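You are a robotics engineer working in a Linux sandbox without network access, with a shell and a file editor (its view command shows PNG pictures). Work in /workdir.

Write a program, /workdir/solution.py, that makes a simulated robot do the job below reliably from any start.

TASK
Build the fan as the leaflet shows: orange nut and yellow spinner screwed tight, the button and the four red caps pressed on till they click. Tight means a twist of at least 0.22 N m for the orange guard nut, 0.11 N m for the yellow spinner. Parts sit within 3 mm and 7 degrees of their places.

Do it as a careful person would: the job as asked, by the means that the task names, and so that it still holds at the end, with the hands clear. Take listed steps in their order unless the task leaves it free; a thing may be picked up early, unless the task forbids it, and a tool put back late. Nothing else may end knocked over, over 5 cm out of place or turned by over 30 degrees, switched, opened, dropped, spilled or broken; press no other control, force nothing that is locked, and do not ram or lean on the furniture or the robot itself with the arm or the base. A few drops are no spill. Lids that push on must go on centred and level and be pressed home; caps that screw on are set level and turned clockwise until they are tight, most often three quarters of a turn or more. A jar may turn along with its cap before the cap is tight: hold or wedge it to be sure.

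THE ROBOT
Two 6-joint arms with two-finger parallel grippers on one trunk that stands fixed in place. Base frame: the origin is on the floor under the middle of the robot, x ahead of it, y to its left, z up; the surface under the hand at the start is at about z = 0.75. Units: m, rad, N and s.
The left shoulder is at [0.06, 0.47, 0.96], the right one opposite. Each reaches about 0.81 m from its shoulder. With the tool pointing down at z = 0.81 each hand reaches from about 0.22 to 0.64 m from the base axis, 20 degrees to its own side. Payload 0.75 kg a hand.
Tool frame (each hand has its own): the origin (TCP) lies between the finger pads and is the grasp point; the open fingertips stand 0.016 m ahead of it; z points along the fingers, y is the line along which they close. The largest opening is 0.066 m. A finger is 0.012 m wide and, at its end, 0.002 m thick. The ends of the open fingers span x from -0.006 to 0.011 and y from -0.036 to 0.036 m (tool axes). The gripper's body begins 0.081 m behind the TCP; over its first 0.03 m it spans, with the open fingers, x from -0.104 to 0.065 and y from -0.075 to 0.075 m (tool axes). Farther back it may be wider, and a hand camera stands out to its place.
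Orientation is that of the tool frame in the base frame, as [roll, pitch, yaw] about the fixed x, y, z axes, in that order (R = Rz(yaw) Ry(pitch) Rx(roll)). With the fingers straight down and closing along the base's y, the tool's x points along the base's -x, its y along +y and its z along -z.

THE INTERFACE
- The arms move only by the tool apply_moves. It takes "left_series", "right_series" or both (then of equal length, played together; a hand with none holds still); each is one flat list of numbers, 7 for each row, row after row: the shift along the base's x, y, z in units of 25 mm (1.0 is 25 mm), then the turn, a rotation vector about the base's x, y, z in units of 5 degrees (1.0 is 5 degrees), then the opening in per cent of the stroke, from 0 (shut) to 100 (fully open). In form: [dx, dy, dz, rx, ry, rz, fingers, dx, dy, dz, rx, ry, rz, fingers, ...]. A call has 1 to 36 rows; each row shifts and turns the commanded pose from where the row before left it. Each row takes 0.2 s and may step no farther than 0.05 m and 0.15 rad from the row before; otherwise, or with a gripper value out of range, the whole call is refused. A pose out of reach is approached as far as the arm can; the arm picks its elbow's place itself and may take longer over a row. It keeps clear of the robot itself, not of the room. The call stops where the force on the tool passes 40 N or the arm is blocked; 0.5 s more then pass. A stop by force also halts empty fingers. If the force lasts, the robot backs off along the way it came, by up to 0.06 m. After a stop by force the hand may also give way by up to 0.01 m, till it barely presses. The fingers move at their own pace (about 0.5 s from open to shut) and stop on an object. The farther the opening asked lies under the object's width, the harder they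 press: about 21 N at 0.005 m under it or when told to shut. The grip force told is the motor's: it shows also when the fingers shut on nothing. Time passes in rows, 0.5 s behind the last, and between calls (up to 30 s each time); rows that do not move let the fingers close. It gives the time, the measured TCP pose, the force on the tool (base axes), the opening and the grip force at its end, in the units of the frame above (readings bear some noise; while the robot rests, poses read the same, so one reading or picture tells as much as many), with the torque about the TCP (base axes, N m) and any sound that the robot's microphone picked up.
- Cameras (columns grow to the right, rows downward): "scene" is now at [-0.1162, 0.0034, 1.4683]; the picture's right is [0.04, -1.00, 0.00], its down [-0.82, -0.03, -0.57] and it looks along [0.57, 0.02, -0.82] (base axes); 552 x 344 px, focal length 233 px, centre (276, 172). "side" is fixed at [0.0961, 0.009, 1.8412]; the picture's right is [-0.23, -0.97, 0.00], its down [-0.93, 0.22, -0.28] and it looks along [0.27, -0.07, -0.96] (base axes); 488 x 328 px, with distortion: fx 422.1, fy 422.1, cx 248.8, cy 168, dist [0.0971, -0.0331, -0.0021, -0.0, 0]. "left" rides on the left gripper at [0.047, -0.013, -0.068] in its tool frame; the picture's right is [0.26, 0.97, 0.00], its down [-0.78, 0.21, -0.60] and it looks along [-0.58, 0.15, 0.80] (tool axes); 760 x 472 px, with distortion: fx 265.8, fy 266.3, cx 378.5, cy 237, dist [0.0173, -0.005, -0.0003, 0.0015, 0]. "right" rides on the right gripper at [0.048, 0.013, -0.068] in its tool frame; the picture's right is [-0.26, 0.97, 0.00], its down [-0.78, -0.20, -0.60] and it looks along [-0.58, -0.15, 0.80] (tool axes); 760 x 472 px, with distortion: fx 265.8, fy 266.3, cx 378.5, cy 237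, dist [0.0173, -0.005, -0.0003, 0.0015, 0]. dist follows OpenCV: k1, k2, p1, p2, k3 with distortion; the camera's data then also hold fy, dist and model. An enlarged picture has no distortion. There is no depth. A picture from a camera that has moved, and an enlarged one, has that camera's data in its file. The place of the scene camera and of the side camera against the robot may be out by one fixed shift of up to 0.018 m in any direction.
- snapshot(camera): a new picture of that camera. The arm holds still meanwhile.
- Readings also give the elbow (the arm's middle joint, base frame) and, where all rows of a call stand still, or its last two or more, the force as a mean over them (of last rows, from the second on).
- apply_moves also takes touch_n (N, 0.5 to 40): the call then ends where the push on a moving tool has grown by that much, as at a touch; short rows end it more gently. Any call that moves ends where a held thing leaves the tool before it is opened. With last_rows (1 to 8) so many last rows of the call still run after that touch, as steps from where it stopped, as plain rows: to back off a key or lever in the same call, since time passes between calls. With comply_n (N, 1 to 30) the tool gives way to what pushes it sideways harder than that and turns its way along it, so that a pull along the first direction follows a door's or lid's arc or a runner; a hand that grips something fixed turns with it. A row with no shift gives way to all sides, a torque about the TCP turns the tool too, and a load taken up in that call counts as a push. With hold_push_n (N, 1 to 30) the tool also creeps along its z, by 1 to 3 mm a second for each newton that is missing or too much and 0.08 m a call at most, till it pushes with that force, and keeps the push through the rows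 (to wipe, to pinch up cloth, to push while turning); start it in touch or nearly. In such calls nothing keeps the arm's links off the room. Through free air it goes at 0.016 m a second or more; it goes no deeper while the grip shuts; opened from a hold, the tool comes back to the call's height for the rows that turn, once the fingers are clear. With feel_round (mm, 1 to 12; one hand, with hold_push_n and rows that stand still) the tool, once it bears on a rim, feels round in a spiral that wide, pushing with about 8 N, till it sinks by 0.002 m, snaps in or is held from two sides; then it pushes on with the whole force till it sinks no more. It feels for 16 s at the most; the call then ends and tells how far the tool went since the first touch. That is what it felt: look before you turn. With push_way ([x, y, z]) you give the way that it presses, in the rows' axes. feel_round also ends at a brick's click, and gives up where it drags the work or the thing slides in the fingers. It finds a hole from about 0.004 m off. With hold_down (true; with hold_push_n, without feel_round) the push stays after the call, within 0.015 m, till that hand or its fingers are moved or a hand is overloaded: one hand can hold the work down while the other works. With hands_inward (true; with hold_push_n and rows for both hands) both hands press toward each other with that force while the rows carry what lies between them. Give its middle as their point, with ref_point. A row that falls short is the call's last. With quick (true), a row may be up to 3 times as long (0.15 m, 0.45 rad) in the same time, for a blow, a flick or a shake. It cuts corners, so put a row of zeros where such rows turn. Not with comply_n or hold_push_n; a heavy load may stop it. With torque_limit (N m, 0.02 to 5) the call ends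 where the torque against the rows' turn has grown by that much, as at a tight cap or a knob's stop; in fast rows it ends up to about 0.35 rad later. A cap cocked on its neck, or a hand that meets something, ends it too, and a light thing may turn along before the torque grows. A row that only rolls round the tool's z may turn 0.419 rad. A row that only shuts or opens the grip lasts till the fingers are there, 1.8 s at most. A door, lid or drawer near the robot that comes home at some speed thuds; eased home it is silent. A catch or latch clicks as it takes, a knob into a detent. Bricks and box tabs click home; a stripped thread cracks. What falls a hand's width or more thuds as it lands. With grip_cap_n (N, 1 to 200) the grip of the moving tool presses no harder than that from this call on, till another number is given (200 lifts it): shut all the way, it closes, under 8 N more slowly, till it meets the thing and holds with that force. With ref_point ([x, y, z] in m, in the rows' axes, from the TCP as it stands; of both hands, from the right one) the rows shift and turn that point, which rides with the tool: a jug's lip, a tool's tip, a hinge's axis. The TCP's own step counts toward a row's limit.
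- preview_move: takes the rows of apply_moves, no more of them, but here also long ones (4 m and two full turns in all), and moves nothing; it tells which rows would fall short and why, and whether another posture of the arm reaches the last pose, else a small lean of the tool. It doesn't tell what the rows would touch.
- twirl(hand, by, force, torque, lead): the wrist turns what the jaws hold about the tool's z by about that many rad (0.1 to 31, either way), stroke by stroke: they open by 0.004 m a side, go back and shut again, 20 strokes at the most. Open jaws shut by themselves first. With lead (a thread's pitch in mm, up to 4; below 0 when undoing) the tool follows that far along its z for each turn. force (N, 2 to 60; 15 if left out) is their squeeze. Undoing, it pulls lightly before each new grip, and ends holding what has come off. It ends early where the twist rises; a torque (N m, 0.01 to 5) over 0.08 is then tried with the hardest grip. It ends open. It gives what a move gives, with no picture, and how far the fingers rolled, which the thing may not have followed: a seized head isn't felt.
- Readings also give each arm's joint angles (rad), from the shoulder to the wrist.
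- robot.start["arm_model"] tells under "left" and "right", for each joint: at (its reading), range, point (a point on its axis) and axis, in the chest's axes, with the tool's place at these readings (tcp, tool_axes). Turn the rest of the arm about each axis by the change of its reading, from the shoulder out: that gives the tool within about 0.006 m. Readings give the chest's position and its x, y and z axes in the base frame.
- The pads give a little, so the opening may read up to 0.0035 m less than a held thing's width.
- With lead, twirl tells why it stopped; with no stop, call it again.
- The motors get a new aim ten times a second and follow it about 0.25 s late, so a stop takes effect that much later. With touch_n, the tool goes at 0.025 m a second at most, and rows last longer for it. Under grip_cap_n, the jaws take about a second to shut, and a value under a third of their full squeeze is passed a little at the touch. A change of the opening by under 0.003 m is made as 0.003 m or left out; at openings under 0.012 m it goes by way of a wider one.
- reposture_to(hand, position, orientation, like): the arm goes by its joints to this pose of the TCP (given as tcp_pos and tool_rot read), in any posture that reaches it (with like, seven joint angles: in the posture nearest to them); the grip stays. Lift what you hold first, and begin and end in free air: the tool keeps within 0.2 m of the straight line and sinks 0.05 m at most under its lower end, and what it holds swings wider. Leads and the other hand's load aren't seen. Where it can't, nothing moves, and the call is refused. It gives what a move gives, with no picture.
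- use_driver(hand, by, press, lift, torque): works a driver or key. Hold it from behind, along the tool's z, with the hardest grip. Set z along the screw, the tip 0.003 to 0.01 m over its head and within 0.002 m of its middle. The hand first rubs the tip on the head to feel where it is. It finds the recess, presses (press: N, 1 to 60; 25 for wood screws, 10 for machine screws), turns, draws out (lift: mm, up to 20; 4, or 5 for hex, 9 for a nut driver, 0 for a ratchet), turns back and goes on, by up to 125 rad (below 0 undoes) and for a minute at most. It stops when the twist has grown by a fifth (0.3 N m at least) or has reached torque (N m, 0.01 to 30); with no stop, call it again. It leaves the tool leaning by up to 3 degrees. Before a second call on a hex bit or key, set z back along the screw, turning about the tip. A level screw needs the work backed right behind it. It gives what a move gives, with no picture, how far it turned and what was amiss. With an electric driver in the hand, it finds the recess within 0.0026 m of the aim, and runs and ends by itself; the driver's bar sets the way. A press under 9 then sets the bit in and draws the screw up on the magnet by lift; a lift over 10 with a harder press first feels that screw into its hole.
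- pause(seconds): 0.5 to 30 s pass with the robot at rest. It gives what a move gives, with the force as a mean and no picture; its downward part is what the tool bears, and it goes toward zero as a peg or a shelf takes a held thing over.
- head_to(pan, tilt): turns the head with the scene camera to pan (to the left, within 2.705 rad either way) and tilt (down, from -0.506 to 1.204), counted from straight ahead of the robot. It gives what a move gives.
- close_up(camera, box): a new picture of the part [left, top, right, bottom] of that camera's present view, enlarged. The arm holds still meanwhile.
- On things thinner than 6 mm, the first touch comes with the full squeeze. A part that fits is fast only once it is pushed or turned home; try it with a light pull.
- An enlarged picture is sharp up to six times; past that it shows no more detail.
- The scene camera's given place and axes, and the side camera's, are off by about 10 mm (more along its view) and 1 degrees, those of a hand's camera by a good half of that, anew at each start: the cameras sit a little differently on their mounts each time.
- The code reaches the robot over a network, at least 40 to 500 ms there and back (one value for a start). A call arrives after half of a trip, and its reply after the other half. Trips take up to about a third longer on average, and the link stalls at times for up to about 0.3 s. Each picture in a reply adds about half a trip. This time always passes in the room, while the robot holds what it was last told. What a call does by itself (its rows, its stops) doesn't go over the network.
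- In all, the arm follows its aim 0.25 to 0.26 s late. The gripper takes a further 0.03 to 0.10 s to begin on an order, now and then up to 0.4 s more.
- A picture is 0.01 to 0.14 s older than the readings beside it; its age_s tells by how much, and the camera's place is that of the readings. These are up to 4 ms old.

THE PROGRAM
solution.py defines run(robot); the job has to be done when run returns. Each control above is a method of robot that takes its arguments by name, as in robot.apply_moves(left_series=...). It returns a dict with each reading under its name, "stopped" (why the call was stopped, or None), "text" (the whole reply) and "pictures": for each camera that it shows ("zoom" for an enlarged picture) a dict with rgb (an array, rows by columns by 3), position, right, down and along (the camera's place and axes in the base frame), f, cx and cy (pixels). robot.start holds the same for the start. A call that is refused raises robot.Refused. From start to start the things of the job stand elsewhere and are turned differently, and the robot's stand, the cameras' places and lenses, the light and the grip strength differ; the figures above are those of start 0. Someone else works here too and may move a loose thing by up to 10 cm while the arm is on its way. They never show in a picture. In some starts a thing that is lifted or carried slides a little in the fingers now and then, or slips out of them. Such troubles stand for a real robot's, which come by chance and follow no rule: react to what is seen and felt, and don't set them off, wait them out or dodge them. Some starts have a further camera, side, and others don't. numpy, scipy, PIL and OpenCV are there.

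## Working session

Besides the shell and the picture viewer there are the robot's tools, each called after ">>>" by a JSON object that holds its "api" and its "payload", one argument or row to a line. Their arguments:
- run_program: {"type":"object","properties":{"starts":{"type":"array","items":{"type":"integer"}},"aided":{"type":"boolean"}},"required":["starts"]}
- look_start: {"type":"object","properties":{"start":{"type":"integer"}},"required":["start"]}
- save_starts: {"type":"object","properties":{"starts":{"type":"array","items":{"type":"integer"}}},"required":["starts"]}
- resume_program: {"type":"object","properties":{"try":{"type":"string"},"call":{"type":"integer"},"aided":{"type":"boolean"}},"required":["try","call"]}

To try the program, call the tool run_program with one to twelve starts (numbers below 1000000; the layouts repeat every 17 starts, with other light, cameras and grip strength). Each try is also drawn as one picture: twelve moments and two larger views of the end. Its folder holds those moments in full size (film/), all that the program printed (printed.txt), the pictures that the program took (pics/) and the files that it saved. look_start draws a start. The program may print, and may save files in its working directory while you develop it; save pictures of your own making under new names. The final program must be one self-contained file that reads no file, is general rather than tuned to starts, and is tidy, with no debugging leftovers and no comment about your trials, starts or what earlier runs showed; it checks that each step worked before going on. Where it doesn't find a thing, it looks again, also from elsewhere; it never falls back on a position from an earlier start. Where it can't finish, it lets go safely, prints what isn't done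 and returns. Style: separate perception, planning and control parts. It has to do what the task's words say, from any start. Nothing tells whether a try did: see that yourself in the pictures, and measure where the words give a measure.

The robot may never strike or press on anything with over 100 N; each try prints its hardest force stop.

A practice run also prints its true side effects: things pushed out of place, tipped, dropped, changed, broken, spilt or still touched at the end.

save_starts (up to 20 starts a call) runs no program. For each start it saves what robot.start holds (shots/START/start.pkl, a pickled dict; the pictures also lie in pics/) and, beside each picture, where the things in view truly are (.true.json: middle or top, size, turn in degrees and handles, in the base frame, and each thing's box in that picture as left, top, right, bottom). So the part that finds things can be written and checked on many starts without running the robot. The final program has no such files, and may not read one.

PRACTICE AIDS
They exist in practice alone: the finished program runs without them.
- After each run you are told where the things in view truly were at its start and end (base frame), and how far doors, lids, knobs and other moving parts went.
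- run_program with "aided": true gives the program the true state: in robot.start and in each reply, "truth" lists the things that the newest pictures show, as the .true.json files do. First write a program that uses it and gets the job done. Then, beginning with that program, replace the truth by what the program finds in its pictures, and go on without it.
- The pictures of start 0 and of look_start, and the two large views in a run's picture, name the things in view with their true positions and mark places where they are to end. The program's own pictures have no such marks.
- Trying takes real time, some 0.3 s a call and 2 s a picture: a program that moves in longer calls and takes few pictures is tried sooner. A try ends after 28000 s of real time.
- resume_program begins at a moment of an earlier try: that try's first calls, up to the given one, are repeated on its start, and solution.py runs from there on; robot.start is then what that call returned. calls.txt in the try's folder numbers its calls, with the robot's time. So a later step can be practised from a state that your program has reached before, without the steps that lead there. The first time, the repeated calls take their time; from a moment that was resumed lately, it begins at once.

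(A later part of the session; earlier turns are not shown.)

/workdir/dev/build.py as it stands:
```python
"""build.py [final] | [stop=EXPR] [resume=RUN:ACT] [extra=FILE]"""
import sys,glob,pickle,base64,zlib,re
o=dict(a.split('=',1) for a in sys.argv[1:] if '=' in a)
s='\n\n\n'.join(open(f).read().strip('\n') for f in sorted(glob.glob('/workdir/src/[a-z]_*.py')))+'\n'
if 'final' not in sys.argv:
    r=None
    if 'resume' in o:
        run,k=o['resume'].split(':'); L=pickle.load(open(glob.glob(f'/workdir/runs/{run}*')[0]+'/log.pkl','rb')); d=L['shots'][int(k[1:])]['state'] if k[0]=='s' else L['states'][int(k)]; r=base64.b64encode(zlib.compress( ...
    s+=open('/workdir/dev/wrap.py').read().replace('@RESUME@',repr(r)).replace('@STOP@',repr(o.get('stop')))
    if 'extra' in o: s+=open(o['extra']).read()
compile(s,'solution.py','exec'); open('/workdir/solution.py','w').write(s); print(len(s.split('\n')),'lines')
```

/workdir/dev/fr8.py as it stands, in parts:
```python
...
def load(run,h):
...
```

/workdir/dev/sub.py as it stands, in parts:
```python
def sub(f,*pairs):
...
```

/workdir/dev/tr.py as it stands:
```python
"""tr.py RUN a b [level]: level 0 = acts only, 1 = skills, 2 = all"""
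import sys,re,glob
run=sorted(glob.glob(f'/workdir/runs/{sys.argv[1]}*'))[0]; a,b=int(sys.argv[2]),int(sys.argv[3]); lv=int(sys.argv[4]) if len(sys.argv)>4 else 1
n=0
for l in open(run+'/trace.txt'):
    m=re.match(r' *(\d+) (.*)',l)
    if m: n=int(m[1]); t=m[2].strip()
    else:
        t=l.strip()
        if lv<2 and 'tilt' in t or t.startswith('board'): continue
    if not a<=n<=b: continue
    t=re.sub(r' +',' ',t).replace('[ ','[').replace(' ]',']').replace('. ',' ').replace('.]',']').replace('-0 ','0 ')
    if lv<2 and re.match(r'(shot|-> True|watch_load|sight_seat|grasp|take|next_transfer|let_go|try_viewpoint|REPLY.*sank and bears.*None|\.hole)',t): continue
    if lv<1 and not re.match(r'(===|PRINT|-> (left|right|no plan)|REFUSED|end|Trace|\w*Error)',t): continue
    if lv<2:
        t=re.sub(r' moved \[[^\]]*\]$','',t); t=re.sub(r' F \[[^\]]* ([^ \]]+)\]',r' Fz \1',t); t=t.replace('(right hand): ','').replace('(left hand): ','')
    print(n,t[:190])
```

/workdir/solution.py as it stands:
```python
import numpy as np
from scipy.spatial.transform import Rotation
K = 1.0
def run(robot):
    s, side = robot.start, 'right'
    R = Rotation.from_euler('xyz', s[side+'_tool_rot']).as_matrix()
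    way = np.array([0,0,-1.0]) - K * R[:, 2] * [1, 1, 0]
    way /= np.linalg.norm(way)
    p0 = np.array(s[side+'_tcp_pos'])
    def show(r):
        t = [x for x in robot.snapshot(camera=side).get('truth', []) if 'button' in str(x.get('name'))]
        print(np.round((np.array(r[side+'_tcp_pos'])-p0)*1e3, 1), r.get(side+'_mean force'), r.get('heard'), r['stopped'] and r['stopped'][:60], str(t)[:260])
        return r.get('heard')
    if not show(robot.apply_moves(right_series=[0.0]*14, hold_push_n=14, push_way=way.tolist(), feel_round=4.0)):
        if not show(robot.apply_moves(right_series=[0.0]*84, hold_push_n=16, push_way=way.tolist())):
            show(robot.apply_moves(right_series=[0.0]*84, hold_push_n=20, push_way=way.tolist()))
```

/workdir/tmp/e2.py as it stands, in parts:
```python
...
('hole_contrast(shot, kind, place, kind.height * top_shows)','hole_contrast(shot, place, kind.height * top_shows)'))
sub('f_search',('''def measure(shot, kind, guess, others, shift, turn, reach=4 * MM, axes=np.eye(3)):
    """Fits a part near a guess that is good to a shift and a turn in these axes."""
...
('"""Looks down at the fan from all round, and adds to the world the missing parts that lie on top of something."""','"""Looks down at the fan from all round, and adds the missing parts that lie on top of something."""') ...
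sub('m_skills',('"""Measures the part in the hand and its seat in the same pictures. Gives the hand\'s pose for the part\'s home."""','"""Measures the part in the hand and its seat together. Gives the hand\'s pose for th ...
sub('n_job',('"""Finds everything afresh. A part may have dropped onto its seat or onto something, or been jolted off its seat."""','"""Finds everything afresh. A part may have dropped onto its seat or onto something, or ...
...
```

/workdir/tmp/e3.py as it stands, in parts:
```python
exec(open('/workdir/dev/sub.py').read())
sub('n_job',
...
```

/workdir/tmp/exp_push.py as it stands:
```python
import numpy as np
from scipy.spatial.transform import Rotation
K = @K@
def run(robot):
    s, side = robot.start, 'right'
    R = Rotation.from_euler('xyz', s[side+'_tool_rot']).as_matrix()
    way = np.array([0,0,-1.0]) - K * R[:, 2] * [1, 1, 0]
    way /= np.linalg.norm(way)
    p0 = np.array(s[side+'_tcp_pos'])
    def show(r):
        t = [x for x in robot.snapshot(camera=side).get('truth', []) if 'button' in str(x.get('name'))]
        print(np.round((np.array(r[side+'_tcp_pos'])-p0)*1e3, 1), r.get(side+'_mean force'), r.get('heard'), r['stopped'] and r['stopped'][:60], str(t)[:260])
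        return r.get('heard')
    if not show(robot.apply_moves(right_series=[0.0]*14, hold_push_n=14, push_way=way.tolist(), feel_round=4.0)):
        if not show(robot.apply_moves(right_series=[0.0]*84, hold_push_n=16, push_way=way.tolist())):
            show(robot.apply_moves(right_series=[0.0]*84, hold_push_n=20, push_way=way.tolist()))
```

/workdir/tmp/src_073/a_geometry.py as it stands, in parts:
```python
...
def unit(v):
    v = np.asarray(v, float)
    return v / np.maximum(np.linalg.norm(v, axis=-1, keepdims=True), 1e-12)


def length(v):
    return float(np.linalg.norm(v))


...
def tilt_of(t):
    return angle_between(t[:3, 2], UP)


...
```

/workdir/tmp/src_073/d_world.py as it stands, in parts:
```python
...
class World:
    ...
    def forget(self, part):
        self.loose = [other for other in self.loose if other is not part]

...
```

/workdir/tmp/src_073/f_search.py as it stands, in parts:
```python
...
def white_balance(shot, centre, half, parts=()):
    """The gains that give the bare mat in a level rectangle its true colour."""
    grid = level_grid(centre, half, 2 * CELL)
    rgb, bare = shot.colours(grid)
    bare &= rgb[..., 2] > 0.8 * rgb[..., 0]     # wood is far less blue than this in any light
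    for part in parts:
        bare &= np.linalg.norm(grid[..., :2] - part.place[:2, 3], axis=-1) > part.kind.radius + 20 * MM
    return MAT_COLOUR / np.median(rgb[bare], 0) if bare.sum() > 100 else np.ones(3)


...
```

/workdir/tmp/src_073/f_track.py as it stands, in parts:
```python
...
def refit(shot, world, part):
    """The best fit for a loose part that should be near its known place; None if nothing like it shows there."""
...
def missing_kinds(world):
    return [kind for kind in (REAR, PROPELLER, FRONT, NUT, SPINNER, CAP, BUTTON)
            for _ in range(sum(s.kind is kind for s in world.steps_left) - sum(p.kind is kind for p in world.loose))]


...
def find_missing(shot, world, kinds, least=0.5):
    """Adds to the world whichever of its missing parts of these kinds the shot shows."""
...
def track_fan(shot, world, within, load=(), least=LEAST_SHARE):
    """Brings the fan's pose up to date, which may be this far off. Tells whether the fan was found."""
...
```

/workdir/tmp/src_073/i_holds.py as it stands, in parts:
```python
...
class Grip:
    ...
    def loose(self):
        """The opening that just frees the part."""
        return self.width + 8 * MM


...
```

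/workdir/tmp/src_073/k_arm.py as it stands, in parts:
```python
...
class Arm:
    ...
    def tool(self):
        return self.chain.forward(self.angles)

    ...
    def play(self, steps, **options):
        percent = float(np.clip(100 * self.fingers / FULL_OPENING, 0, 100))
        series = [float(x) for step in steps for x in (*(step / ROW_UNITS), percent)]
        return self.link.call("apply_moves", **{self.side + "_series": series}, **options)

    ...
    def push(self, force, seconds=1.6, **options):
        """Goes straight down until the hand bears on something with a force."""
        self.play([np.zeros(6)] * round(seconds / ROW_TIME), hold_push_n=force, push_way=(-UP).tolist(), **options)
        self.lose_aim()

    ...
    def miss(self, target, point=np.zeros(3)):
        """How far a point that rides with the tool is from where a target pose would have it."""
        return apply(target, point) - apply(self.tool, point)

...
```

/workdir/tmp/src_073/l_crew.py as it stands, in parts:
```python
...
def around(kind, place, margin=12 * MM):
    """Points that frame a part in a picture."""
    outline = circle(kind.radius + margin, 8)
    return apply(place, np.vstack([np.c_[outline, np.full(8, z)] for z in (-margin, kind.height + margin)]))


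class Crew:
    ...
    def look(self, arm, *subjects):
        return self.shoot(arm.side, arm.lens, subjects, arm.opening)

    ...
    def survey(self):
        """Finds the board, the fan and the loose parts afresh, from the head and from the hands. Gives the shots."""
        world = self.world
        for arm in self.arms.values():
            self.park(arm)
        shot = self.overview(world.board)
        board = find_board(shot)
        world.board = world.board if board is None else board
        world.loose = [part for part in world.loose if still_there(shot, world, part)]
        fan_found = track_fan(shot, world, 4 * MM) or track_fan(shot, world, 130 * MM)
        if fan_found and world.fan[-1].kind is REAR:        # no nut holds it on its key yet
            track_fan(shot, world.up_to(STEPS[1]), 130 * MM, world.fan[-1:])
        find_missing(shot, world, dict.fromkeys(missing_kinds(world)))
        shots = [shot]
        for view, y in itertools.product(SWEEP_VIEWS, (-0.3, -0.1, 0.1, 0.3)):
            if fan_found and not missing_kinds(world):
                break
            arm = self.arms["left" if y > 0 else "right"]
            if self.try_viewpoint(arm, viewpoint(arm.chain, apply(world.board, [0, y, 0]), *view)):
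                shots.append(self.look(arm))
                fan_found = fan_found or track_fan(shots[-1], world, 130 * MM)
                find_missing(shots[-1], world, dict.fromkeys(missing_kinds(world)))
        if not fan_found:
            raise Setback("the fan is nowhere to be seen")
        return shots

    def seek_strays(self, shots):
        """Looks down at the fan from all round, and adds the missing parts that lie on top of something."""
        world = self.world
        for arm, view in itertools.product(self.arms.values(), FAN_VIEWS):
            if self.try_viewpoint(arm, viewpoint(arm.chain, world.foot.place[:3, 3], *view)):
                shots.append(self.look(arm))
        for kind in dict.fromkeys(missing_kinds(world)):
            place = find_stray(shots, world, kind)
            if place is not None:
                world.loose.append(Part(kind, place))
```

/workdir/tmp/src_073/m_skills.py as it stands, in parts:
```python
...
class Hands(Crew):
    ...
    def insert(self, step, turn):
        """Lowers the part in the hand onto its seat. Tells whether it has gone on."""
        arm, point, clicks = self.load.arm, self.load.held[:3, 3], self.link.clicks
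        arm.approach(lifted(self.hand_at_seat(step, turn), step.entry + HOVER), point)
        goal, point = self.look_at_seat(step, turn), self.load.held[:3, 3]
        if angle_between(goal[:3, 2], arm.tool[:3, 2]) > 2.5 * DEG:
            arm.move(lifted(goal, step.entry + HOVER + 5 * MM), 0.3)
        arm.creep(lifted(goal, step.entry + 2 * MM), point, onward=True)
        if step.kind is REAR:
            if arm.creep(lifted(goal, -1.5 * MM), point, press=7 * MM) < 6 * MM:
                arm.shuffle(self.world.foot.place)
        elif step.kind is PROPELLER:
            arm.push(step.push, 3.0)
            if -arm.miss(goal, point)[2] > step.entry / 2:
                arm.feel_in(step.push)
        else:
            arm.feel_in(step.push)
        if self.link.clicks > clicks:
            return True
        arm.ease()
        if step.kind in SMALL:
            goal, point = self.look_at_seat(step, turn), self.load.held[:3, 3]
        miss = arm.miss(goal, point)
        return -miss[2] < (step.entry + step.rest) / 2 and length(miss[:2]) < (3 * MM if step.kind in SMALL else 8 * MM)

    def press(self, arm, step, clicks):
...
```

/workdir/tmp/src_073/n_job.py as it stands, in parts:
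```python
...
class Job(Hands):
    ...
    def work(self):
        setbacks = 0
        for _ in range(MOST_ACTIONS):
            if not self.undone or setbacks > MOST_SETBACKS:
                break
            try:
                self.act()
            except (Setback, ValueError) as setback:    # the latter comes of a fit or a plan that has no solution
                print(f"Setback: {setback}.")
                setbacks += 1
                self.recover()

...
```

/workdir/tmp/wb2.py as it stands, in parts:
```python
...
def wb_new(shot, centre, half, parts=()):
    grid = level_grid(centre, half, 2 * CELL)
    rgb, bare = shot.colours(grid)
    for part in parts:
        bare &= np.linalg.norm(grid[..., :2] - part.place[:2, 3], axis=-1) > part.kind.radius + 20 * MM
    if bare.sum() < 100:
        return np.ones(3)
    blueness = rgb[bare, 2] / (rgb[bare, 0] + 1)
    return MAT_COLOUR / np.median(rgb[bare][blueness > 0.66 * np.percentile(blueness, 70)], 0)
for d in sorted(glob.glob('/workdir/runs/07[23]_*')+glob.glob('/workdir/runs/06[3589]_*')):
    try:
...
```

>>> {"api": "resume_program", "payload": {
  "try": "073_start83",
  "call": 96,
  "aided": true
}}

```text
start 83: the program ran to its end; ended at 225 s after 2 calls; force stops 0; side effects: fan button is still touched; picture: runs/074_start83/film.png
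truly, at the start (base frame, m): fan foot with motor middle [0.456, 0.061, 0.835], turned -90.0 degrees; rear guard middle [0.5, 0.405, 0.785], turned 176.0 degrees; blue propeller middle [0.37, 0.215, 0.771], turned -90.0 degrees; front guard middle [0.53, -0.258, 0.785], turned 14.0 degrees; black push button middle [0.295, -0.254, 0.766], turned 145.0 degrees; orange guard nut middle [0.569, -0.093, 0.764], turned -20.0 degrees; yellow spinner middle [0.359, -0.057, 0.768], turned 53.0 degrees; red guard cap middle [0.292, 0.078, 0.766], turned 100.0 degrees; red guard cap middle [0.336, -0.349, 0.759], turned -91.0 degrees; red guard cap middle [0.377, -0.197, 0.766], turned 92.0 degrees; red guard cap middle [0.376, -0.281, 0.766], turned -18.0 degrees; fan parts board middle [0.445, 0.06, 0.754], turned -90.0 degrees; clothes peg jaw middle [0.5, -0.629, 0.86], turned to -0.0 degrees (shut 0.0, open 18.0); clothes peg middle [0.511, -0.629, 0.86], turned -89.0 degrees; clothes peg jaw middle [0.538, -0.629, 0.86], turned to -0.0 degrees (shut 0.0, open 18.0); clothes peg middle [0.549, -0.629, 0.86], turned -92.0 degrees
truly, at the end (base frame, m): fan foot with motor middle [0.456, 0.061, 0.835], turned -90.0 degrees; rear guard middle [0.5, 0.405, 0.785], turned 176.0 degrees; blue propeller middle [0.37, 0.215, 0.771], turned -90.0 degrees; front guard middle [0.53, -0.258, 0.785], turned 14.0 degrees; black push button middle [0.385, 0.06, 0.788], turned 50.0 degrees; orange guard nut middle [0.569, -0.093, 0.764], turned -20.0 degrees; yellow spinner middle [0.359, -0.057, 0.768], turned 53.0 degrees; red guard cap middle [0.292, 0.078, 0.766], turned 100.0 degrees; red guard cap middle [0.336, -0.349, 0.759], turned -91.0 degrees; red guard cap middle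 [0.377, -0.197, 0.766], turned 92.0 degrees; red guard cap middle [0.376, -0.281, 0.766], turned -18.0 degrees; fan parts board middle [0.445, 0.06, 0.754], turned -90.0 degrees; desk fan leaflet middle [0.773, 0.111, 0.883], turned -104.0 degrees
truly, parts that move: clothes peg jaw turns from 0 (shut) to 18 (open) degrees: -0 at the start, -0 to -0 on the way, -0 at the end; clothes peg jaw turns from 0 (shut) to 18 (open) degrees: -0 at the start, -0 to -0 on the way, -0 at the end; clothes peg jaw turns from 0 (shut) to 18 (open) degrees: -0 at the start, -0 to -0 on the way, -0 at the end; clothes peg jaw turns from 0 (shut) to 18 (open) degrees: -0 at the start, -0 to -0 on the way, -0 at the end; clothes peg jaw turns from 0 (shut) to 18 (open) degrees: -0 at the start, -0 to -0 on the way, -0 at the end; clothes peg jaw turns from 0 (shut) to 18 (open) degrees: -0 at the start, -0 to -0 on the way, -0 at the end
[ -1.5  -0.2 -10. ] [2.75, 6.09, 7.26] snap stopped in row 2 (right hand): it sank and bears again, or i [{'name': 'black push button', 'centre': [0.385, 0.06, 0.788], 'size': [0.022, 0.022, 0.017], 'yaw': 50.0, 'tilt': 0, 'foot_top_z': [0.78, 0.797]}]
```

```bash
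cd /workdir; sed 's/@K@/0.6/' tmp/exp_push.py > solution.py
```

```text
(no output)
```

>>> {"api": "resume_program", "payload": {
  "try": "073_start83",
  "call": 96,
  "aided": true
}}

```text
start 83: the program ran to its end; ended at 224 s after 2 calls; force stops 0; side effects: fan button is still touched; picture: runs/075_start83/film.png
truly, at the start (base frame, m): fan foot with motor middle [0.456, 0.061, 0.835], turned -90.0 degrees; rear guard middle [0.5, 0.405, 0.785], turned 176.0 degrees; blue propeller middle [0.37, 0.215, 0.771], turned -90.0 degrees; front guard middle [0.53, -0.258, 0.785], turned 14.0 degrees; black push button middle [0.295, -0.254, 0.766], turned 145.0 degrees; orange guard nut middle [0.569, -0.093, 0.764], turned -20.0 degrees; yellow spinner middle [0.359, -0.057, 0.768], turned 53.0 degrees; red guard cap middle [0.292, 0.078, 0.766], turned 100.0 degrees; red guard cap middle [0.336, -0.349, 0.759], turned -91.0 degrees; red guard cap middle [0.377, -0.197, 0.766], turned 92.0 degrees; red guard cap middle [0.376, -0.281, 0.766], turned -18.0 degrees; fan parts board middle [0.445, 0.06, 0.754], turned -90.0 degrees; clothes peg jaw middle [0.5, -0.629, 0.86], turned to -0.0 degrees (shut 0.0, open 18.0); clothes peg middle [0.511, -0.629, 0.86], turned -89.0 degrees; clothes peg jaw middle [0.538, -0.629, 0.86], turned to -0.0 degrees (shut 0.0, open 18.0); clothes peg middle [0.549, -0.629, 0.86], turned -92.0 degrees
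truly, at the end (base frame, m): fan foot with motor middle [0.456, 0.061, 0.835], turned -90.0 degrees; rear guard middle [0.5, 0.405, 0.785], turned 176.0 degrees; blue propeller middle [0.37, 0.215, 0.771], turned -90.0 degrees; front guard middle [0.53, -0.258, 0.785], turned 14.0 degrees; black push button middle [0.385, 0.06, 0.788], turned 50.0 degrees; yellow spinner middle [0.359, -0.057, 0.768], turned 53.0 degrees; red guard cap middle [0.292, 0.078, 0.766], turned 100.0 degrees; red guard cap middle [0.336, -0.349, 0.759], turned -91.0 degrees; fan parts board middle [0.445, 0.06, 0.754], turned -90.0 degrees; desk fan leaflet middle [0.773, 0.111, 0.883], turned -104.0 degrees
truly, parts that move: clothes peg jaw turns from 0 (shut) to 18 (open) degrees: -0 at the start, -0 to -0 on the way, -0 at the end; clothes peg jaw turns from 0 (shut) to 18 (open) degrees: -0 at the start, -0 to -0 on the way, -0 at the end
[-1.2 -0.1 -9.9] [1.82, 4.74, 6.09] snap stopped in row 2 (right hand): it sank and bears again, or i [{'name': 'black push button', 'centre': [0.385, 0.06, 0.788], 'size': [0.022, 0.022, 0.017], 'yaw': 50.0, 'tilt': 0, 'foot_top_z': [0.78, 0.797]}]
```

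>>> {"api": "resume_program", "payload": {
  "try": "073_start93",
  "call": 91,
  "aided": true
}}

```text
start 93: the program ran to its end; ended at 198 s after 2 calls; force stops 0; side effects: fan button is still touched; picture: runs/076_start93/film.png
truly, at the start (base frame, m): fan foot with motor middle [0.555, 0.012, 0.835], turned -90.0 degrees; rear guard middle [0.599, 0.362, 0.785], turned 86.0 degrees; blue propeller middle [0.47, 0.165, 0.771], turned -90.0 degrees; front guard middle [0.636, -0.345, 0.785], turned 18.0 degrees; black push button middle [0.497, -0.133, 0.766], turned 62.0 degrees; orange guard nut middle [0.615, -0.135, 0.764], turned -90.0 degrees; yellow spinner middle [0.431, -0.159, 0.768], turned 33.0 degrees; red guard cap middle [0.563, -0.173, 0.766], turned 161.0 degrees; red guard cap middle [0.409, -0.264, 0.766], turned -122.0 degrees; red guard cap middle [0.401, -0.23, 0.766], turned -170.0 degrees; red guard cap middle [0.464, -0.384, 0.766], turned 78.0 degrees; fan parts board middle [0.545, 0.01, 0.754], turned -90.0 degrees
truly, at the end (base frame, m): fan foot with motor middle [0.556, 0.012, 0.835], turned -90.0 degrees; rear guard middle [0.599, 0.362, 0.785], turned 86.0 degrees; blue propeller middle [0.47, 0.165, 0.771], turned -90.0 degrees; front guard middle [0.636, -0.345, 0.785], turned 18.0 degrees; black push button middle [0.485, 0.01, 0.788], turned 31.0 degrees; orange guard nut middle [0.615, -0.135, 0.764], turned -90.0 degrees; yellow spinner middle [0.431, -0.159, 0.768], turned 33.0 degrees; red guard cap middle [0.563, -0.173, 0.766], turned 161.0 degrees; red guard cap middle [0.409, -0.264, 0.766], turned -122.0 degrees; red guard cap middle [0.401, -0.23, 0.766], turned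 -170.0 degrees; red guard cap middle [0.464, -0.384, 0.766], turned 78.0 degrees; fan parts board middle [0.545, 0.01, 0.754], turned -90.0 degrees; desk fan leaflet middle [0.882, 0.002, 0.883], turned -92.0 degrees
truly, parts that move: clothes peg jaw turns from 0 (shut) to 18 (open) degrees: -0 at the start, -0 to -0 on the way, -0 at the end
[  0.4  -0.9 -10.5] [3.11, 2.36, 7.55] snap stopped in row 2 (right hand): it sank and bears again, or i [{'name': 'black push button', 'centre': [0.485, 0.01, 0.788], 'size': [0.022, 0.022, 0.017], 'yaw': 31.0, 'tilt': 1, 'foot_top_z': [0.779, 0.797]}]
```

>>> {"api": "resume_program", "payload": {
  "try": "072_start76",
  "call": 95,
  "aided": true
}}

```text
start 76: the program ran to its end; ended at 200 s after 2 calls; force stops 0; side effects: fan button is still touched; picture: runs/077_start76/film.png
truly, at the start (base frame, m): fan foot with motor middle [0.555, 0.012, 0.835], turned -90.0 degrees; rear guard middle [0.599, 0.362, 0.785], turned 86.0 degrees; blue propeller middle [0.47, 0.165, 0.771], turned -90.0 degrees; front guard middle [0.636, -0.345, 0.785], turned 18.0 degrees; black push button middle [0.497, -0.133, 0.766], turned 62.0 degrees; orange guard nut middle [0.615, -0.135, 0.764], turned -90.0 degrees; yellow spinner middle [0.431, -0.159, 0.768], turned 33.0 degrees; red guard cap middle [0.563, -0.173, 0.766], turned 161.0 degrees; red guard cap middle [0.409, -0.264, 0.766], turned -122.0 degrees; red guard cap middle [0.401, -0.23, 0.766], turned -170.0 degrees; red guard cap middle [0.464, -0.384, 0.766], turned 78.0 degrees; fan parts board middle [0.545, 0.01, 0.754], turned -90.0 degrees
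truly, at the end (base frame, m): fan foot with motor middle [0.556, 0.012, 0.835], turned -90.0 degrees; rear guard middle [0.599, 0.362, 0.785], turned 86.0 degrees; blue propeller middle [0.47, 0.165, 0.771], turned -90.0 degrees; front guard middle [0.636, -0.345, 0.785], turned 18.0 degrees; black push button middle [0.485, 0.01, 0.788], turned 31.0 degrees; orange guard nut middle [0.615, -0.135, 0.764], turned -90.0 degrees; yellow spinner middle [0.431, -0.159, 0.768], turned 33.0 degrees; red guard cap middle [0.563, -0.173, 0.766], turned 161.0 degrees; red guard cap middle [0.409, -0.264, 0.766], turned -122.0 degrees; red guard cap middle [0.401, -0.23, 0.766], turned -170.0 degrees; red guard cap middle [0.464, -0.384, 0.766], turned 78.0 degrees; fan parts board middle [0.545, 0.01, 0.754], turned -90.0 degrees; desk fan leaflet middle [0.882, 0.002, 0.883], turned -92.0 degrees
truly, parts that move: clothes peg jaw turns from 0 (shut) to 18 (open) degrees: -0 at the start, -0 to -0 on the way, -0 at the end; clothes peg jaw turns from 0 (shut) to 18 (open) degrees: -0 at the start, -0 to -0 on the way, -0 at the end; clothes peg jaw turns from 0 (shut) to 18 (open) degrees: -0 at the start, -0 to -0 on the way, -0 at the end
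[ 0.5 -0.6 -8.9] [2.71, 3.2, 6.11] snap stopped in row 2 (right hand): it sank and bears again, or i [{'name': 'black push button', 'centre': [0.485, 0.01, 0.788], 'size': [0.022, 0.022, 0.017], 'yaw': 31.0, 'tilt': 0, 'foot_top_z': [0.78, 0.797]}]
```

>>> {"api": "resume_program", "payload": {
  "try": "072_start73",
  "call": 101,
  "aided": true
}}

```text
start 73: the program ran to its end; ended at 208 s after 2 calls; force stops 0; side effects: fan button is still touched; picture: runs/078_start73/film.png
truly, at the start (base frame, m): fan foot with motor middle [0.53, 0.045, 0.835], turned -88.0 degrees; rear guard middle [0.6, 0.36, 0.785], turned -90.0 degrees; blue propeller middle [0.47, 0.215, 0.771], turned -90.0 degrees; front guard middle [0.6, -0.24, 0.785], turned -90.0 degrees; black push button middle [0.412, -0.086, 0.766], turned 163.0 degrees; orange guard nut middle [0.67, -0.108, 0.764], turned 105.0 degrees; yellow spinner middle [0.572, -0.115, 0.768], turned -73.0 degrees; red guard cap middle [0.396, -0.299, 0.766], turned 127.0 degrees; red guard cap middle [0.439, -0.306, 0.766], turned 59.0 degrees; red guard cap middle [0.486, -0.261, 0.766], turned -147.0 degrees; red guard cap middle [0.474, -0.204, 0.766], turned 80.0 degrees; fan parts board middle [0.545, 0.06, 0.754], turned -90.0 degrees
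truly, at the end (base frame, m): fan foot with motor middle [0.53, 0.045, 0.835], turned -88.0 degrees; rear guard middle [0.6, 0.36, 0.785], turned -90.0 degrees; blue propeller middle [0.47, 0.215, 0.771], turned -90.0 degrees; front guard middle [0.6, -0.24, 0.785], turned -90.0 degrees; black push button middle [0.46, 0.042, 0.788], turned -143.0 degrees; orange guard nut middle [0.67, -0.108, 0.764], turned 105.0 degrees; yellow spinner middle [0.572, -0.115, 0.768], turned -73.0 degrees; red guard cap middle [0.396, -0.299, 0.766], turned 127.0 degrees; red guard cap middle [0.439, -0.306, 0.766], turned 59.0 degrees; red guard cap middle [0.486, -0.261, 0.766], turned -147.0 degrees; red guard cap middle [0.474, -0.204, 0.766], turned 80.0 degrees; fan parts board middle [0.545, 0.06, 0.754], turned -90.0 degrees; desk fan leaflet middle [0.871, 0.01, 0.883], turned -78.0 degrees
truly, parts that move: clothes peg jaw turns from 0 (shut) to 18 (open) degrees: -0 at the start, -0 to -0 on the way, -0 at the end; clothes peg jaw turns from 0 (shut) to 18 (open) degrees: -0 at the start, -0 to -0 on the way, -0 at the end; clothes peg jaw turns from 0 (shut) to 18 (open) degrees: -0 at the start, -0 to -0 on the way, -0 at the end
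[-0.7 -0.1 -8.9] [4.91, 6.62, 6.97] snap stopped in row 2 (right hand): it sank and bears again, or i [{'name': 'black push button', 'centre': [0.46, 0.042, 0.788], 'size': [0.022, 0.022, 0.017], 'yaw': -143.0, 'tilt': 0, 'foot_top_z': [0.78, 0.797]}]
```

>>> {"api": "resume_program", "payload": {
  "try": "073_start92",
  "call": 191,
  "aided": true
}}

```text
start 92: the program ran to its end; ended at 337 s after 2 calls; force stops 0; side effects: fan button is still touched; picture: runs/079_start92/film.png
truly, at the start (base frame, m): fan foot with motor middle [0.486, 0.095, 0.835], turned 82.0 degrees; rear guard middle [0.55, 0.41, 0.785], turned -90.0 degrees; blue propeller middle [0.42, 0.265, 0.771], turned -90.0 degrees; front guard middle [0.621, -0.241, 0.784], turned -127.0 degrees; black push button middle [0.466, -0.029, 0.766], turned -123.0 degrees; orange guard nut middle [0.586, -0.041, 0.764], turned -114.0 degrees; yellow spinner middle [0.378, -0.093, 0.768], turned 105.0 degrees; red guard cap middle [0.346, -0.211, 0.766], turned -108.0 degrees; red guard cap middle [0.376, -0.31, 0.758], turned -5.0 degrees; red guard cap middle [0.47, -0.122, 0.766], turned -161.0 degrees; red guard cap middle [0.437, -0.265, 0.766], turned 79.0 degrees; fan parts board middle [0.495, 0.11, 0.754], turned -90.0 degrees
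truly, at the end (base frame, m): fan foot with motor middle [0.438, 0.064, 0.835], turned 48.0 degrees; rear guard middle [0.55, 0.41, 0.785], turned -90.0 degrees; blue propeller middle [0.42, 0.265, 0.771], turned -90.0 degrees; front guard middle [0.621, -0.241, 0.784], turned -127.0 degrees; black push button middle [0.491, 0.018, 0.788], turned -123.0 degrees; orange guard nut middle [0.586, -0.041, 0.764], turned -114.0 degrees; yellow spinner middle [0.378, -0.093, 0.768], turned 105.0 degrees; red guard cap middle [0.346, -0.211, 0.766], turned -108.0 degrees; red guard cap middle [0.395, -0.164, 0.766], turned -75.0 degrees; red guard cap middle [0.47, -0.122, 0.766], turned -161.0 degrees; red guard cap middle [0.437, -0.265, 0.766], turned 79.0 degrees; fan parts board middle [0.495, 0.11, 0.754], turned -90.0 degrees; desk fan leaflet middle [0.799, 0.222, 0.883], turned -85.0 degrees
truly, parts that move: clothes peg jaw turns from 0 (shut) to 18 (open) degrees: -0 at the start, -0 to -0 on the way, -0 at the end; clothes peg jaw turns from 0 (shut) to 18 (open) degrees: -0 at the start, -0 to -0 on the way, -0 at the end; clothes peg jaw turns from 0 (shut) to 18 (open) degrees: -0 at the start, -0 to -0 on the way, -0 at the end; tumble dryer water tank slides from 0 (shut) to 200 (open) mm: 0 at the start, 0 to 0 on the way, 0 at the end; clothes peg jaw turns from 0 (shut) to 18 (open) degrees: -0 at the start, -0 to -0 on the way, -0 at the end
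[-1.  -1.1 -9. ] [4.16, 4.19, 8.64] snap stopped in row 2 (right hand): it sank and bears again, or i [{'name': 'black push button', 'centre': [0.491, 0.018, 0.788], 'size': [0.022, 0.022, 0.017], 'yaw': -123.0, 'tilt': 2, 'foot_top_z': [0.779, 0.797]}]
```

```bash
cd /workdir; cat > tmp/ed.py <<'EOF'
exec(open('/workdir/dev/sub.py').read())
sub('k_arm',('''        """Goes straight down until the hand bears on something with a force."""
        self.play([np.zeros(6)] * round(seconds / ROW_TIME), hold_push_n=force, push_way=(-UP).tolist(), **options)
''','''        """Goes down until the hand bears on something with a force. It aims against its lean, as the wrist gives."""
        way = unit(-UP - self.tool[:3, 2] * [0.5, 0.5, 0])
        self.play([np.zeros(6)] * round(seconds / ROW_TIME), hold_push_n=force, push_way=way.tolist(), **options)
'''))
sub('m_skills',('''        return -miss[2] < (step.entry + step.rest) / 2 and length(miss[:2]) < (3 * MM if step.kind in SMALL else 8 * MM)
''','''        return (-miss[2] < (step.entry + step.rest) / 2 and tilt_of(self.load.place) < 15 * DEG
                and length(miss[:2]) < (3 * MM if step.kind in SMALL else 8 * MM))
'''))
sub('f_search',('''    bare &= rgb[..., 2] > 0.8 * rgb[..., 0]     # wood is far less blue than this in any light
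''',''),('''    return MAT_COLOUR / np.median(rgb[bare], 0) if bare.sum() > 100 else np.ones(3)
''','''    if bare.sum() < 100:
        return np.ones(3)
    blueness = rgb[bare, 2] / (rgb[bare, 0] + 1)        # wood is far less blue than the mat in any light
    return MAT_COLOUR / np.median(rgb[bare][blueness > 0.66 * np.percentile(blueness, 70)], 0)
'''))
sub('l_crew',('''                fan_found = fan_found or track_fan(shots[-1], world, 130 * MM)
                find_missing(shots[-1], world, dict.fromkeys(missing_kinds(world)))
''','''                fan_found = fan_found or track_fan(shots[-1], world, 130 * MM)
                self.pick_out_missing(arm, shots[-1])
'''),('''    def seek_strays(self, shots):''','''    def pick_out_missing(self, arm, shot):
        """Adds the missing parts that a hand's shot shows. A small one has to show in an enlarged view as well."""
        world, known = self.world, len(self.world.loose)
        find_missing(shot, world, dict.fromkeys(missing_kinds(world)))
        for part in world.loose[known:]:
            if part.kind in SMALL and not refit(self.look(arm, around(part.kind, part.place, 20 * MM)), world, part):
                world.forget(part)

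    def seek_strays(self, shots):'''))
sub('n_job',('''        setbacks = 0
        for _ in range(MOST_ACTIONS):
            if not self.undone or setbacks > MOST_SETBACKS:''','''        setbacks = []
        for _ in range(MOST_ACTIONS):
            if not self.undone or len(setbacks) > MOST_SETBACKS:'''),('''                setbacks += 1
''','''                if str(setback) in setbacks[-2:]:       # it is tried in another way next
                    for arm in self.arms.values():
                        arm.chain.failed.append(arm.tool)
                setbacks.append(str(setback))
'''))
EOF
python tmp/ed.py; python dev/lint.py; cat src/d_world.py | sed -n 1,124p; cat runs/073_start84/printed.txt; python dev/tr.py 073_start84 705 790 0 | cut -c1-200 | head -70
```

```text
unused def run

# ======================================================================================
# The leaflet's steps, and what is known of the work place
# ======================================================================================


@dataclass(eq=False)
class Step:
    """One part to be fitted. The heights are those of its underside above its home."""
    kind: Kind
    home: np.ndarray        # its pose in the foot's frame
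    over: float             # where it is clear of everything below it
    entry: float            # where it meets what it goes on
    rest: float = 0.0       # where it comes to rest unless it is pressed or screwed on
    push: float = 4.0       # the force to set it on with
    twist: float = 0.0      # the torque to tighten it with, with a margin over what the task asks
    clicks: bool = False


STEPS = [Step(BUTTON, pose(PEG + 2 * MM * UP), 8 * MM, 8 * MM, 3 * MM, 14, clicks=True),
         Step(REAR, pose(95 * MM * UP), 61 * MM, 17.5 * MM),
         Step(NUT, pose(98.1 * MM * UP), 57.9 * MM, 14.4 * MM, 5.4 * MM, twist=0.35),
         Step(PROPELLER, pose(117 * MM * UP), 39 * MM, 39 * MM),
         Step(SPINNER, pose(145 * MM * UP), 11 * MM, 11 * MM, 5.5 * MM, twist=0.2),
         Step(FRONT, pose(137.1 * MM * UP), 30 * MM, 12.7 * MM),
         *(Step(CAP, lifted(on_pin_circle(angle), 141 * MM), 8.8 * MM, 8.8 * MM, 3 * MM, 10, clicks=True)
           for angle in PIN_ANGLES)]


@dataclass(eq=False)
class Part:
    kind: Kind
    place: np.ndarray
    inspected: bool = False     # whether a hand's camera has seen how it rests


@dataclass
class World:
    board: np.ndarray
    foot: Part
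    loose: list                                     # the parts that lie about; one in a hand is not among them
    fitted: dict = field(default_factory=dict)      # the part on the fan for each step, in the order of fitting

    @property
    def fan(self):
        return [self.foot, *self.fitted.values()]

    @property
    def parts(self):
        return self.fan + self.loose

    @property
    def steps_left(self):
        return [step for step in STEPS if step not in self.fitted]

    def on_fan(self, kind):
        return next((part for part in self.fan if part.kind is kind), None)

    def steps_for(self, kind):
        """The steps that a part may be used for: the one whose turn it is, else all that are left of its kind."""
        left = self.steps_left
        return left[:1] if left[0].kind is kind else [step for step in left if step.kind is kind]

    def seat(self, step):
        """A step's home in the base frame. The rear guard has play, so what goes on its pins is reckoned from it."""
        if step.kind in (FRONT, CAP):
            return self.on_fan(REAR).place @ inverse(STEPS[1].home) @ step.home
        return self.foot.place @ step.home

    def cloud(self):
        return np.vstack([apply(part.place, part.kind.cloud) for part in self.parts])

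    def forget(self, part):
        self.loose = [other for other in self.loose if other is not part]

    def fit(self, part, step):
        self.forget(part)
        self.fitted[step] = part

    def centre_under_guard(self):
        """Reckons the foot from the rear guard on it, which shows far better."""
        guard = self.on_fan(REAR)
        place = guard.place
        self.move_fan(place @ inverse(self.seat(STEPS[1])))
        guard.place = place

    def move_fan(self, motion):
        for part in self.fan:
            part.place = squared(motion @ part.place)

    def beyond_board(self, points):
        """How far points lie outside the board's edge; negative on the board."""
        return (np.abs(apply(inverse(self.board), points)[..., :2]) - BOARD_HALF).max(-1)

    def floor(self, points):
        return np.where(self.beyond_board(points) < 0, BOARD_TOP, TABLE_TOP)

    def is_astray(self, part):
        """Whether a loose part rests on another one."""
        leans = part.kind not in SMALL and tilt_of(part.place) > 8 * DEG
        return leans or apply(part.place, part.kind.mesh.points)[:, 2].min() > BOARD_TOP + 5 * MM

    def copy(self):
        return World(self.board, replace(self.foot), [replace(part) for part in self.loose],
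                     {step: replace(part) for step, part in self.fitted.items()})

    def without(self, *parts):
        return World(self.board, self.foot, [part for part in self.loose if part not in parts], self.fitted)

    def with_foot_at(self, place):
        """The world with the fan at another place."""
        world = self.copy()
        world.move_fan(place @ inverse(self.foot.place))
        return replace(world, loose=self.loose)

    def up_to(self, step):
        """The world without a fitted step's part."""
        return World(self.board, self.foot, self.loose, {s: part for s, part in self.fitted.items() if s is not step})

    def before(self, step, foot_place):
        """The world as it will be when a step's turn has come, with the foot at a given place."""
        earlier = STEPS[:STEPS.index(step)]
        loose = [part for part in self.loose if part.kind is step.kind or all(part.kind is not s.kind for s in earlier)]
        return World(self.board, Part(FOOT, foot_place), loose, {s: Part(s.kind, foot_place @ s.home) for s in earlier})
733 Setback: the cap cannot be brought to its seat as it lies in the hand.
777 Setback: the cap cannot be brought to its seat as it lies in the hand.
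818 Setback: the cap cannot be brought to its seat as it lies in the hand.
864 Setback: the cap cannot be brought to its seat as it lies in the hand.
960 The fan is built.
calls 960 cpu 164 wall 1905
713 === act 22 cpu 144 wall 1603
715 === act 23 cpu 144 wall 1605
715 -> right cap [307 -222 757.1] tilt 0.2 yaw 0.0 err [0.9 -3 0.1] tilt 0 tilt -15 cost 1.8 step 8
733 PRINT Setback: the cap cannot be brought to its seat as it lies in the hand.
736 === act 24 cpu 145 wall 1633
754 === act 25 cpu 147 wall 1660
759 -> right cap [464.4 -170.5 759.3] tilt 0.7 yaw 1.0 err [-1.6 -0.3 2.3] tilt 0 tilt -15 cost 2.5 step 8
777 PRINT Setback: the cap cannot be brought to its seat as it lies in the hand.
780 === act 26 cpu 149 wall 1693
```

```bash
cd /workdir; python dev/tr.py 073_start84 715 900 1 | grep -E "held|cost|PRINT|rear guard|set_down|guards" | cut -c1-180 | head -60
```

```text
715 -> right cap [307 -222 757.1] tilt 0.2 yaw 0.0 err [0.9 -3 0.1] tilt 0 tilt -15 cost 1.8 step 8
729 -> held [0.4 0 22.6] [15.5 0.7 -55.1] o 14.8
733 -> held [-0.8 -0.2 25.6] [13 -2.5 -55.8] o 14.8
733 PRINT Setback: the cap cannot be brought to its seat as it lies in the hand.
736 set_down [465 -170 757] [6.5 0 22.4]
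740 -> held [0.1 -0.1 22.9] [15.5 0.6 -55.1] o 14.8
759 -> right cap [464.4 -170.5 759.3] tilt 0.7 yaw 1.0 err [-1.6 -0.3 2.3] tilt 0 tilt -15 cost 2.5 step 8
773 -> held [0.6 0.2 23.1] [15 -0.4 -55.3] o 14.8
777 -> held [-0.5 0.1 26] [12.6 -3.3 -55.8] o 14.8
777 PRINT Setback: the cap cannot be brought to its seat as it lies in the hand.
780 set_down [485 -150 757] [4.6 -4.6 22.4]
784 -> held [-0.2 0.1 25] [13.8 -2 -55.6] o 14.8
800 -> right cap [484.2 -149.5 758.6] tilt 1.1 yaw 16.8 err [-0.8 -0.3 1.6] tilt 0 tilt -15 cost 1.9 step 8
814 -> held [-0.4 0 22.3] [15.1 0.7 -55.3] o 14.8
818 -> held [-1.5 -0.2 25] [12.9 -2.2 -55.8] o 14.8
818 PRINT Setback: the cap cannot be brought to its seat as it lies in the hand.
821 set_down [465 -170 757] [4.6 -4.6 22.4]
825 -> held [-0.5 0 22.4] [15 0.7 -55.3] o 14.8
844 -> right cap [464.2 -170 759.6] tilt 0.6 yaw 44.6 err [-1.8 -0.9 2.6] tilt 0 tilt -15 cost 2.5 step 8
860 -> held [-1.1 0.2 20.9] [14.9 -0.4 -55.3] o 14.8
864 -> held [-2 0.1 23.1] [12.9 -2.8 -55.8] o 14.8
864 PRINT Setback: the cap cannot be brought to its seat as it lies in the hand.
867 set_down [465 -170 757] [0 -6.5 22.4]
871 -> held [-1 0.2 20.7] [14.7 -0.3 -55.4] o 14.8
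890 -> left cap [505.6 148.9 757.8] tilt 0.3 yaw 30.8 err [-0.4 -0.1 0.8] tilt 0 tilt -22 cost 2.7 step 8
```

```bash
cd /workdir; python dev/build.py resume=073_start83:2 'stop=D.setbacks>=4 or (not s.pending and STEPS[0] in s.world.fitted)'
```

```text
resume at call 112
3181 lines
```

>>> {"api": "resume_program", "payload": {
  "try": "073_start83",
  "call": 112,
  "aided": true
}}

```text
start 83: the program ran to its end; ended at 514 s after 117 calls; force stops 0; side effects: none; picture: runs/080_start83/film.png
truly, at the start (base frame, m): fan foot with motor middle [0.456, 0.061, 0.835], turned -90.0 degrees; rear guard middle [0.5, 0.405, 0.785], turned 176.0 degrees; blue propeller middle [0.37, 0.215, 0.771], turned -90.0 degrees; front guard middle [0.53, -0.258, 0.785], turned 14.0 degrees; black push button middle [0.295, -0.254, 0.766], turned 145.0 degrees; orange guard nut middle [0.569, -0.093, 0.764], turned -20.0 degrees; yellow spinner middle [0.359, -0.057, 0.768], turned 53.0 degrees; red guard cap middle [0.292, 0.078, 0.766], turned 100.0 degrees; red guard cap middle [0.336, -0.349, 0.759], turned -91.0 degrees; red guard cap middle [0.377, -0.197, 0.766], turned 92.0 degrees; red guard cap middle [0.376, -0.281, 0.766], turned -18.0 degrees; fan parts board middle [0.445, 0.06, 0.754], turned -90.0 degrees; clothes peg jaw middle [0.5, -0.629, 0.86], turned to -0.0 degrees (shut 0.0, open 18.0); clothes peg middle [0.511, -0.629, 0.86], turned -89.0 degrees; clothes peg jaw middle [0.538, -0.629, 0.86], turned to -0.0 degrees (shut 0.0, open 18.0); clothes peg middle [0.549, -0.629, 0.86], turned -92.0 degrees
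truly, at the end (base frame, m): fan foot with motor middle [0.456, 0.062, 0.835], turned -90.0 degrees; rear guard middle [0.5, 0.405, 0.785], turned 176.0 degrees; blue propeller middle [0.37, 0.215, 0.771], turned -90.0 degrees; front guard middle [0.53, -0.258, 0.785], turned 14.0 degrees; black push button middle [0.385, 0.06, 0.788], turned -24.0 degrees; orange guard nut middle [0.569, -0.093, 0.764], turned -20.0 degrees; yellow spinner middle [0.359, -0.057, 0.768], turned 53.0 degrees; red guard cap middle [0.292, 0.078, 0.766], turned 100.0 degrees; red guard cap middle [0.336, -0.349, 0.759], turned -91.0 degrees; red guard cap middle [0.377, -0.197, 0.766], turned 92.0 degrees; red guard cap middle [0.376, -0.281, 0.766], turned -18.0 degrees; fan parts board middle [0.445, 0.06, 0.754], turned -90.0 degrees; clothes peg jaw middle [0.5, -0.629, 0.86], turned to -0.0 degrees (shut 0.0, open 18.0); clothes peg middle [0.511, -0.629, 0.86], turned -89.0 degrees; clothes peg jaw middle [0.538, -0.629, 0.86], turned to -0.0 degrees (shut 0.0, open 18.0); clothes peg middle [0.549, -0.629, 0.86], turned -92.0 degrees
truly, parts that move: clothes peg jaw turns from 0 (shut) to 18 (open) degrees: -0 at the start, -0 to -0 on the way, -0 at the end; clothes peg jaw turns from 0 (shut) to 18 (open) degrees: -0 at the start, -0 to -0 on the way, -0 at the end; clothes peg jaw turns from 0 (shut) to 18 (open) degrees: -0 at the start, -0 to -0 on the way, -0 at the end; clothes peg jaw turns from 0 (shut) to 18 (open) degrees: -0 at the start, -0 to -0 on the way, -0 at the end; tumble dryer water tank slides from 0 (shut) to 200 (open) mm: 0 at the start, 0 to 0 on the way, 0 at the end; clothes peg jaw turns from 0 (shut) to 18 (open) degrees: -0 at the start, -0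 to -0 on the way, -0 at the end; clothes peg jaw turns from 0 (shut) to 18 (open) degrees: -0 at the start, -0 to -0 on the way, -0 at the end; clothes peg jaw turns from 0 (shut) to 18 (open) degrees: -0 at the start, -0 to -0 on the way, -0 at the end
134 Setback: the button is not where it was.
halted
calls 117 cpu 38 wall 182
```

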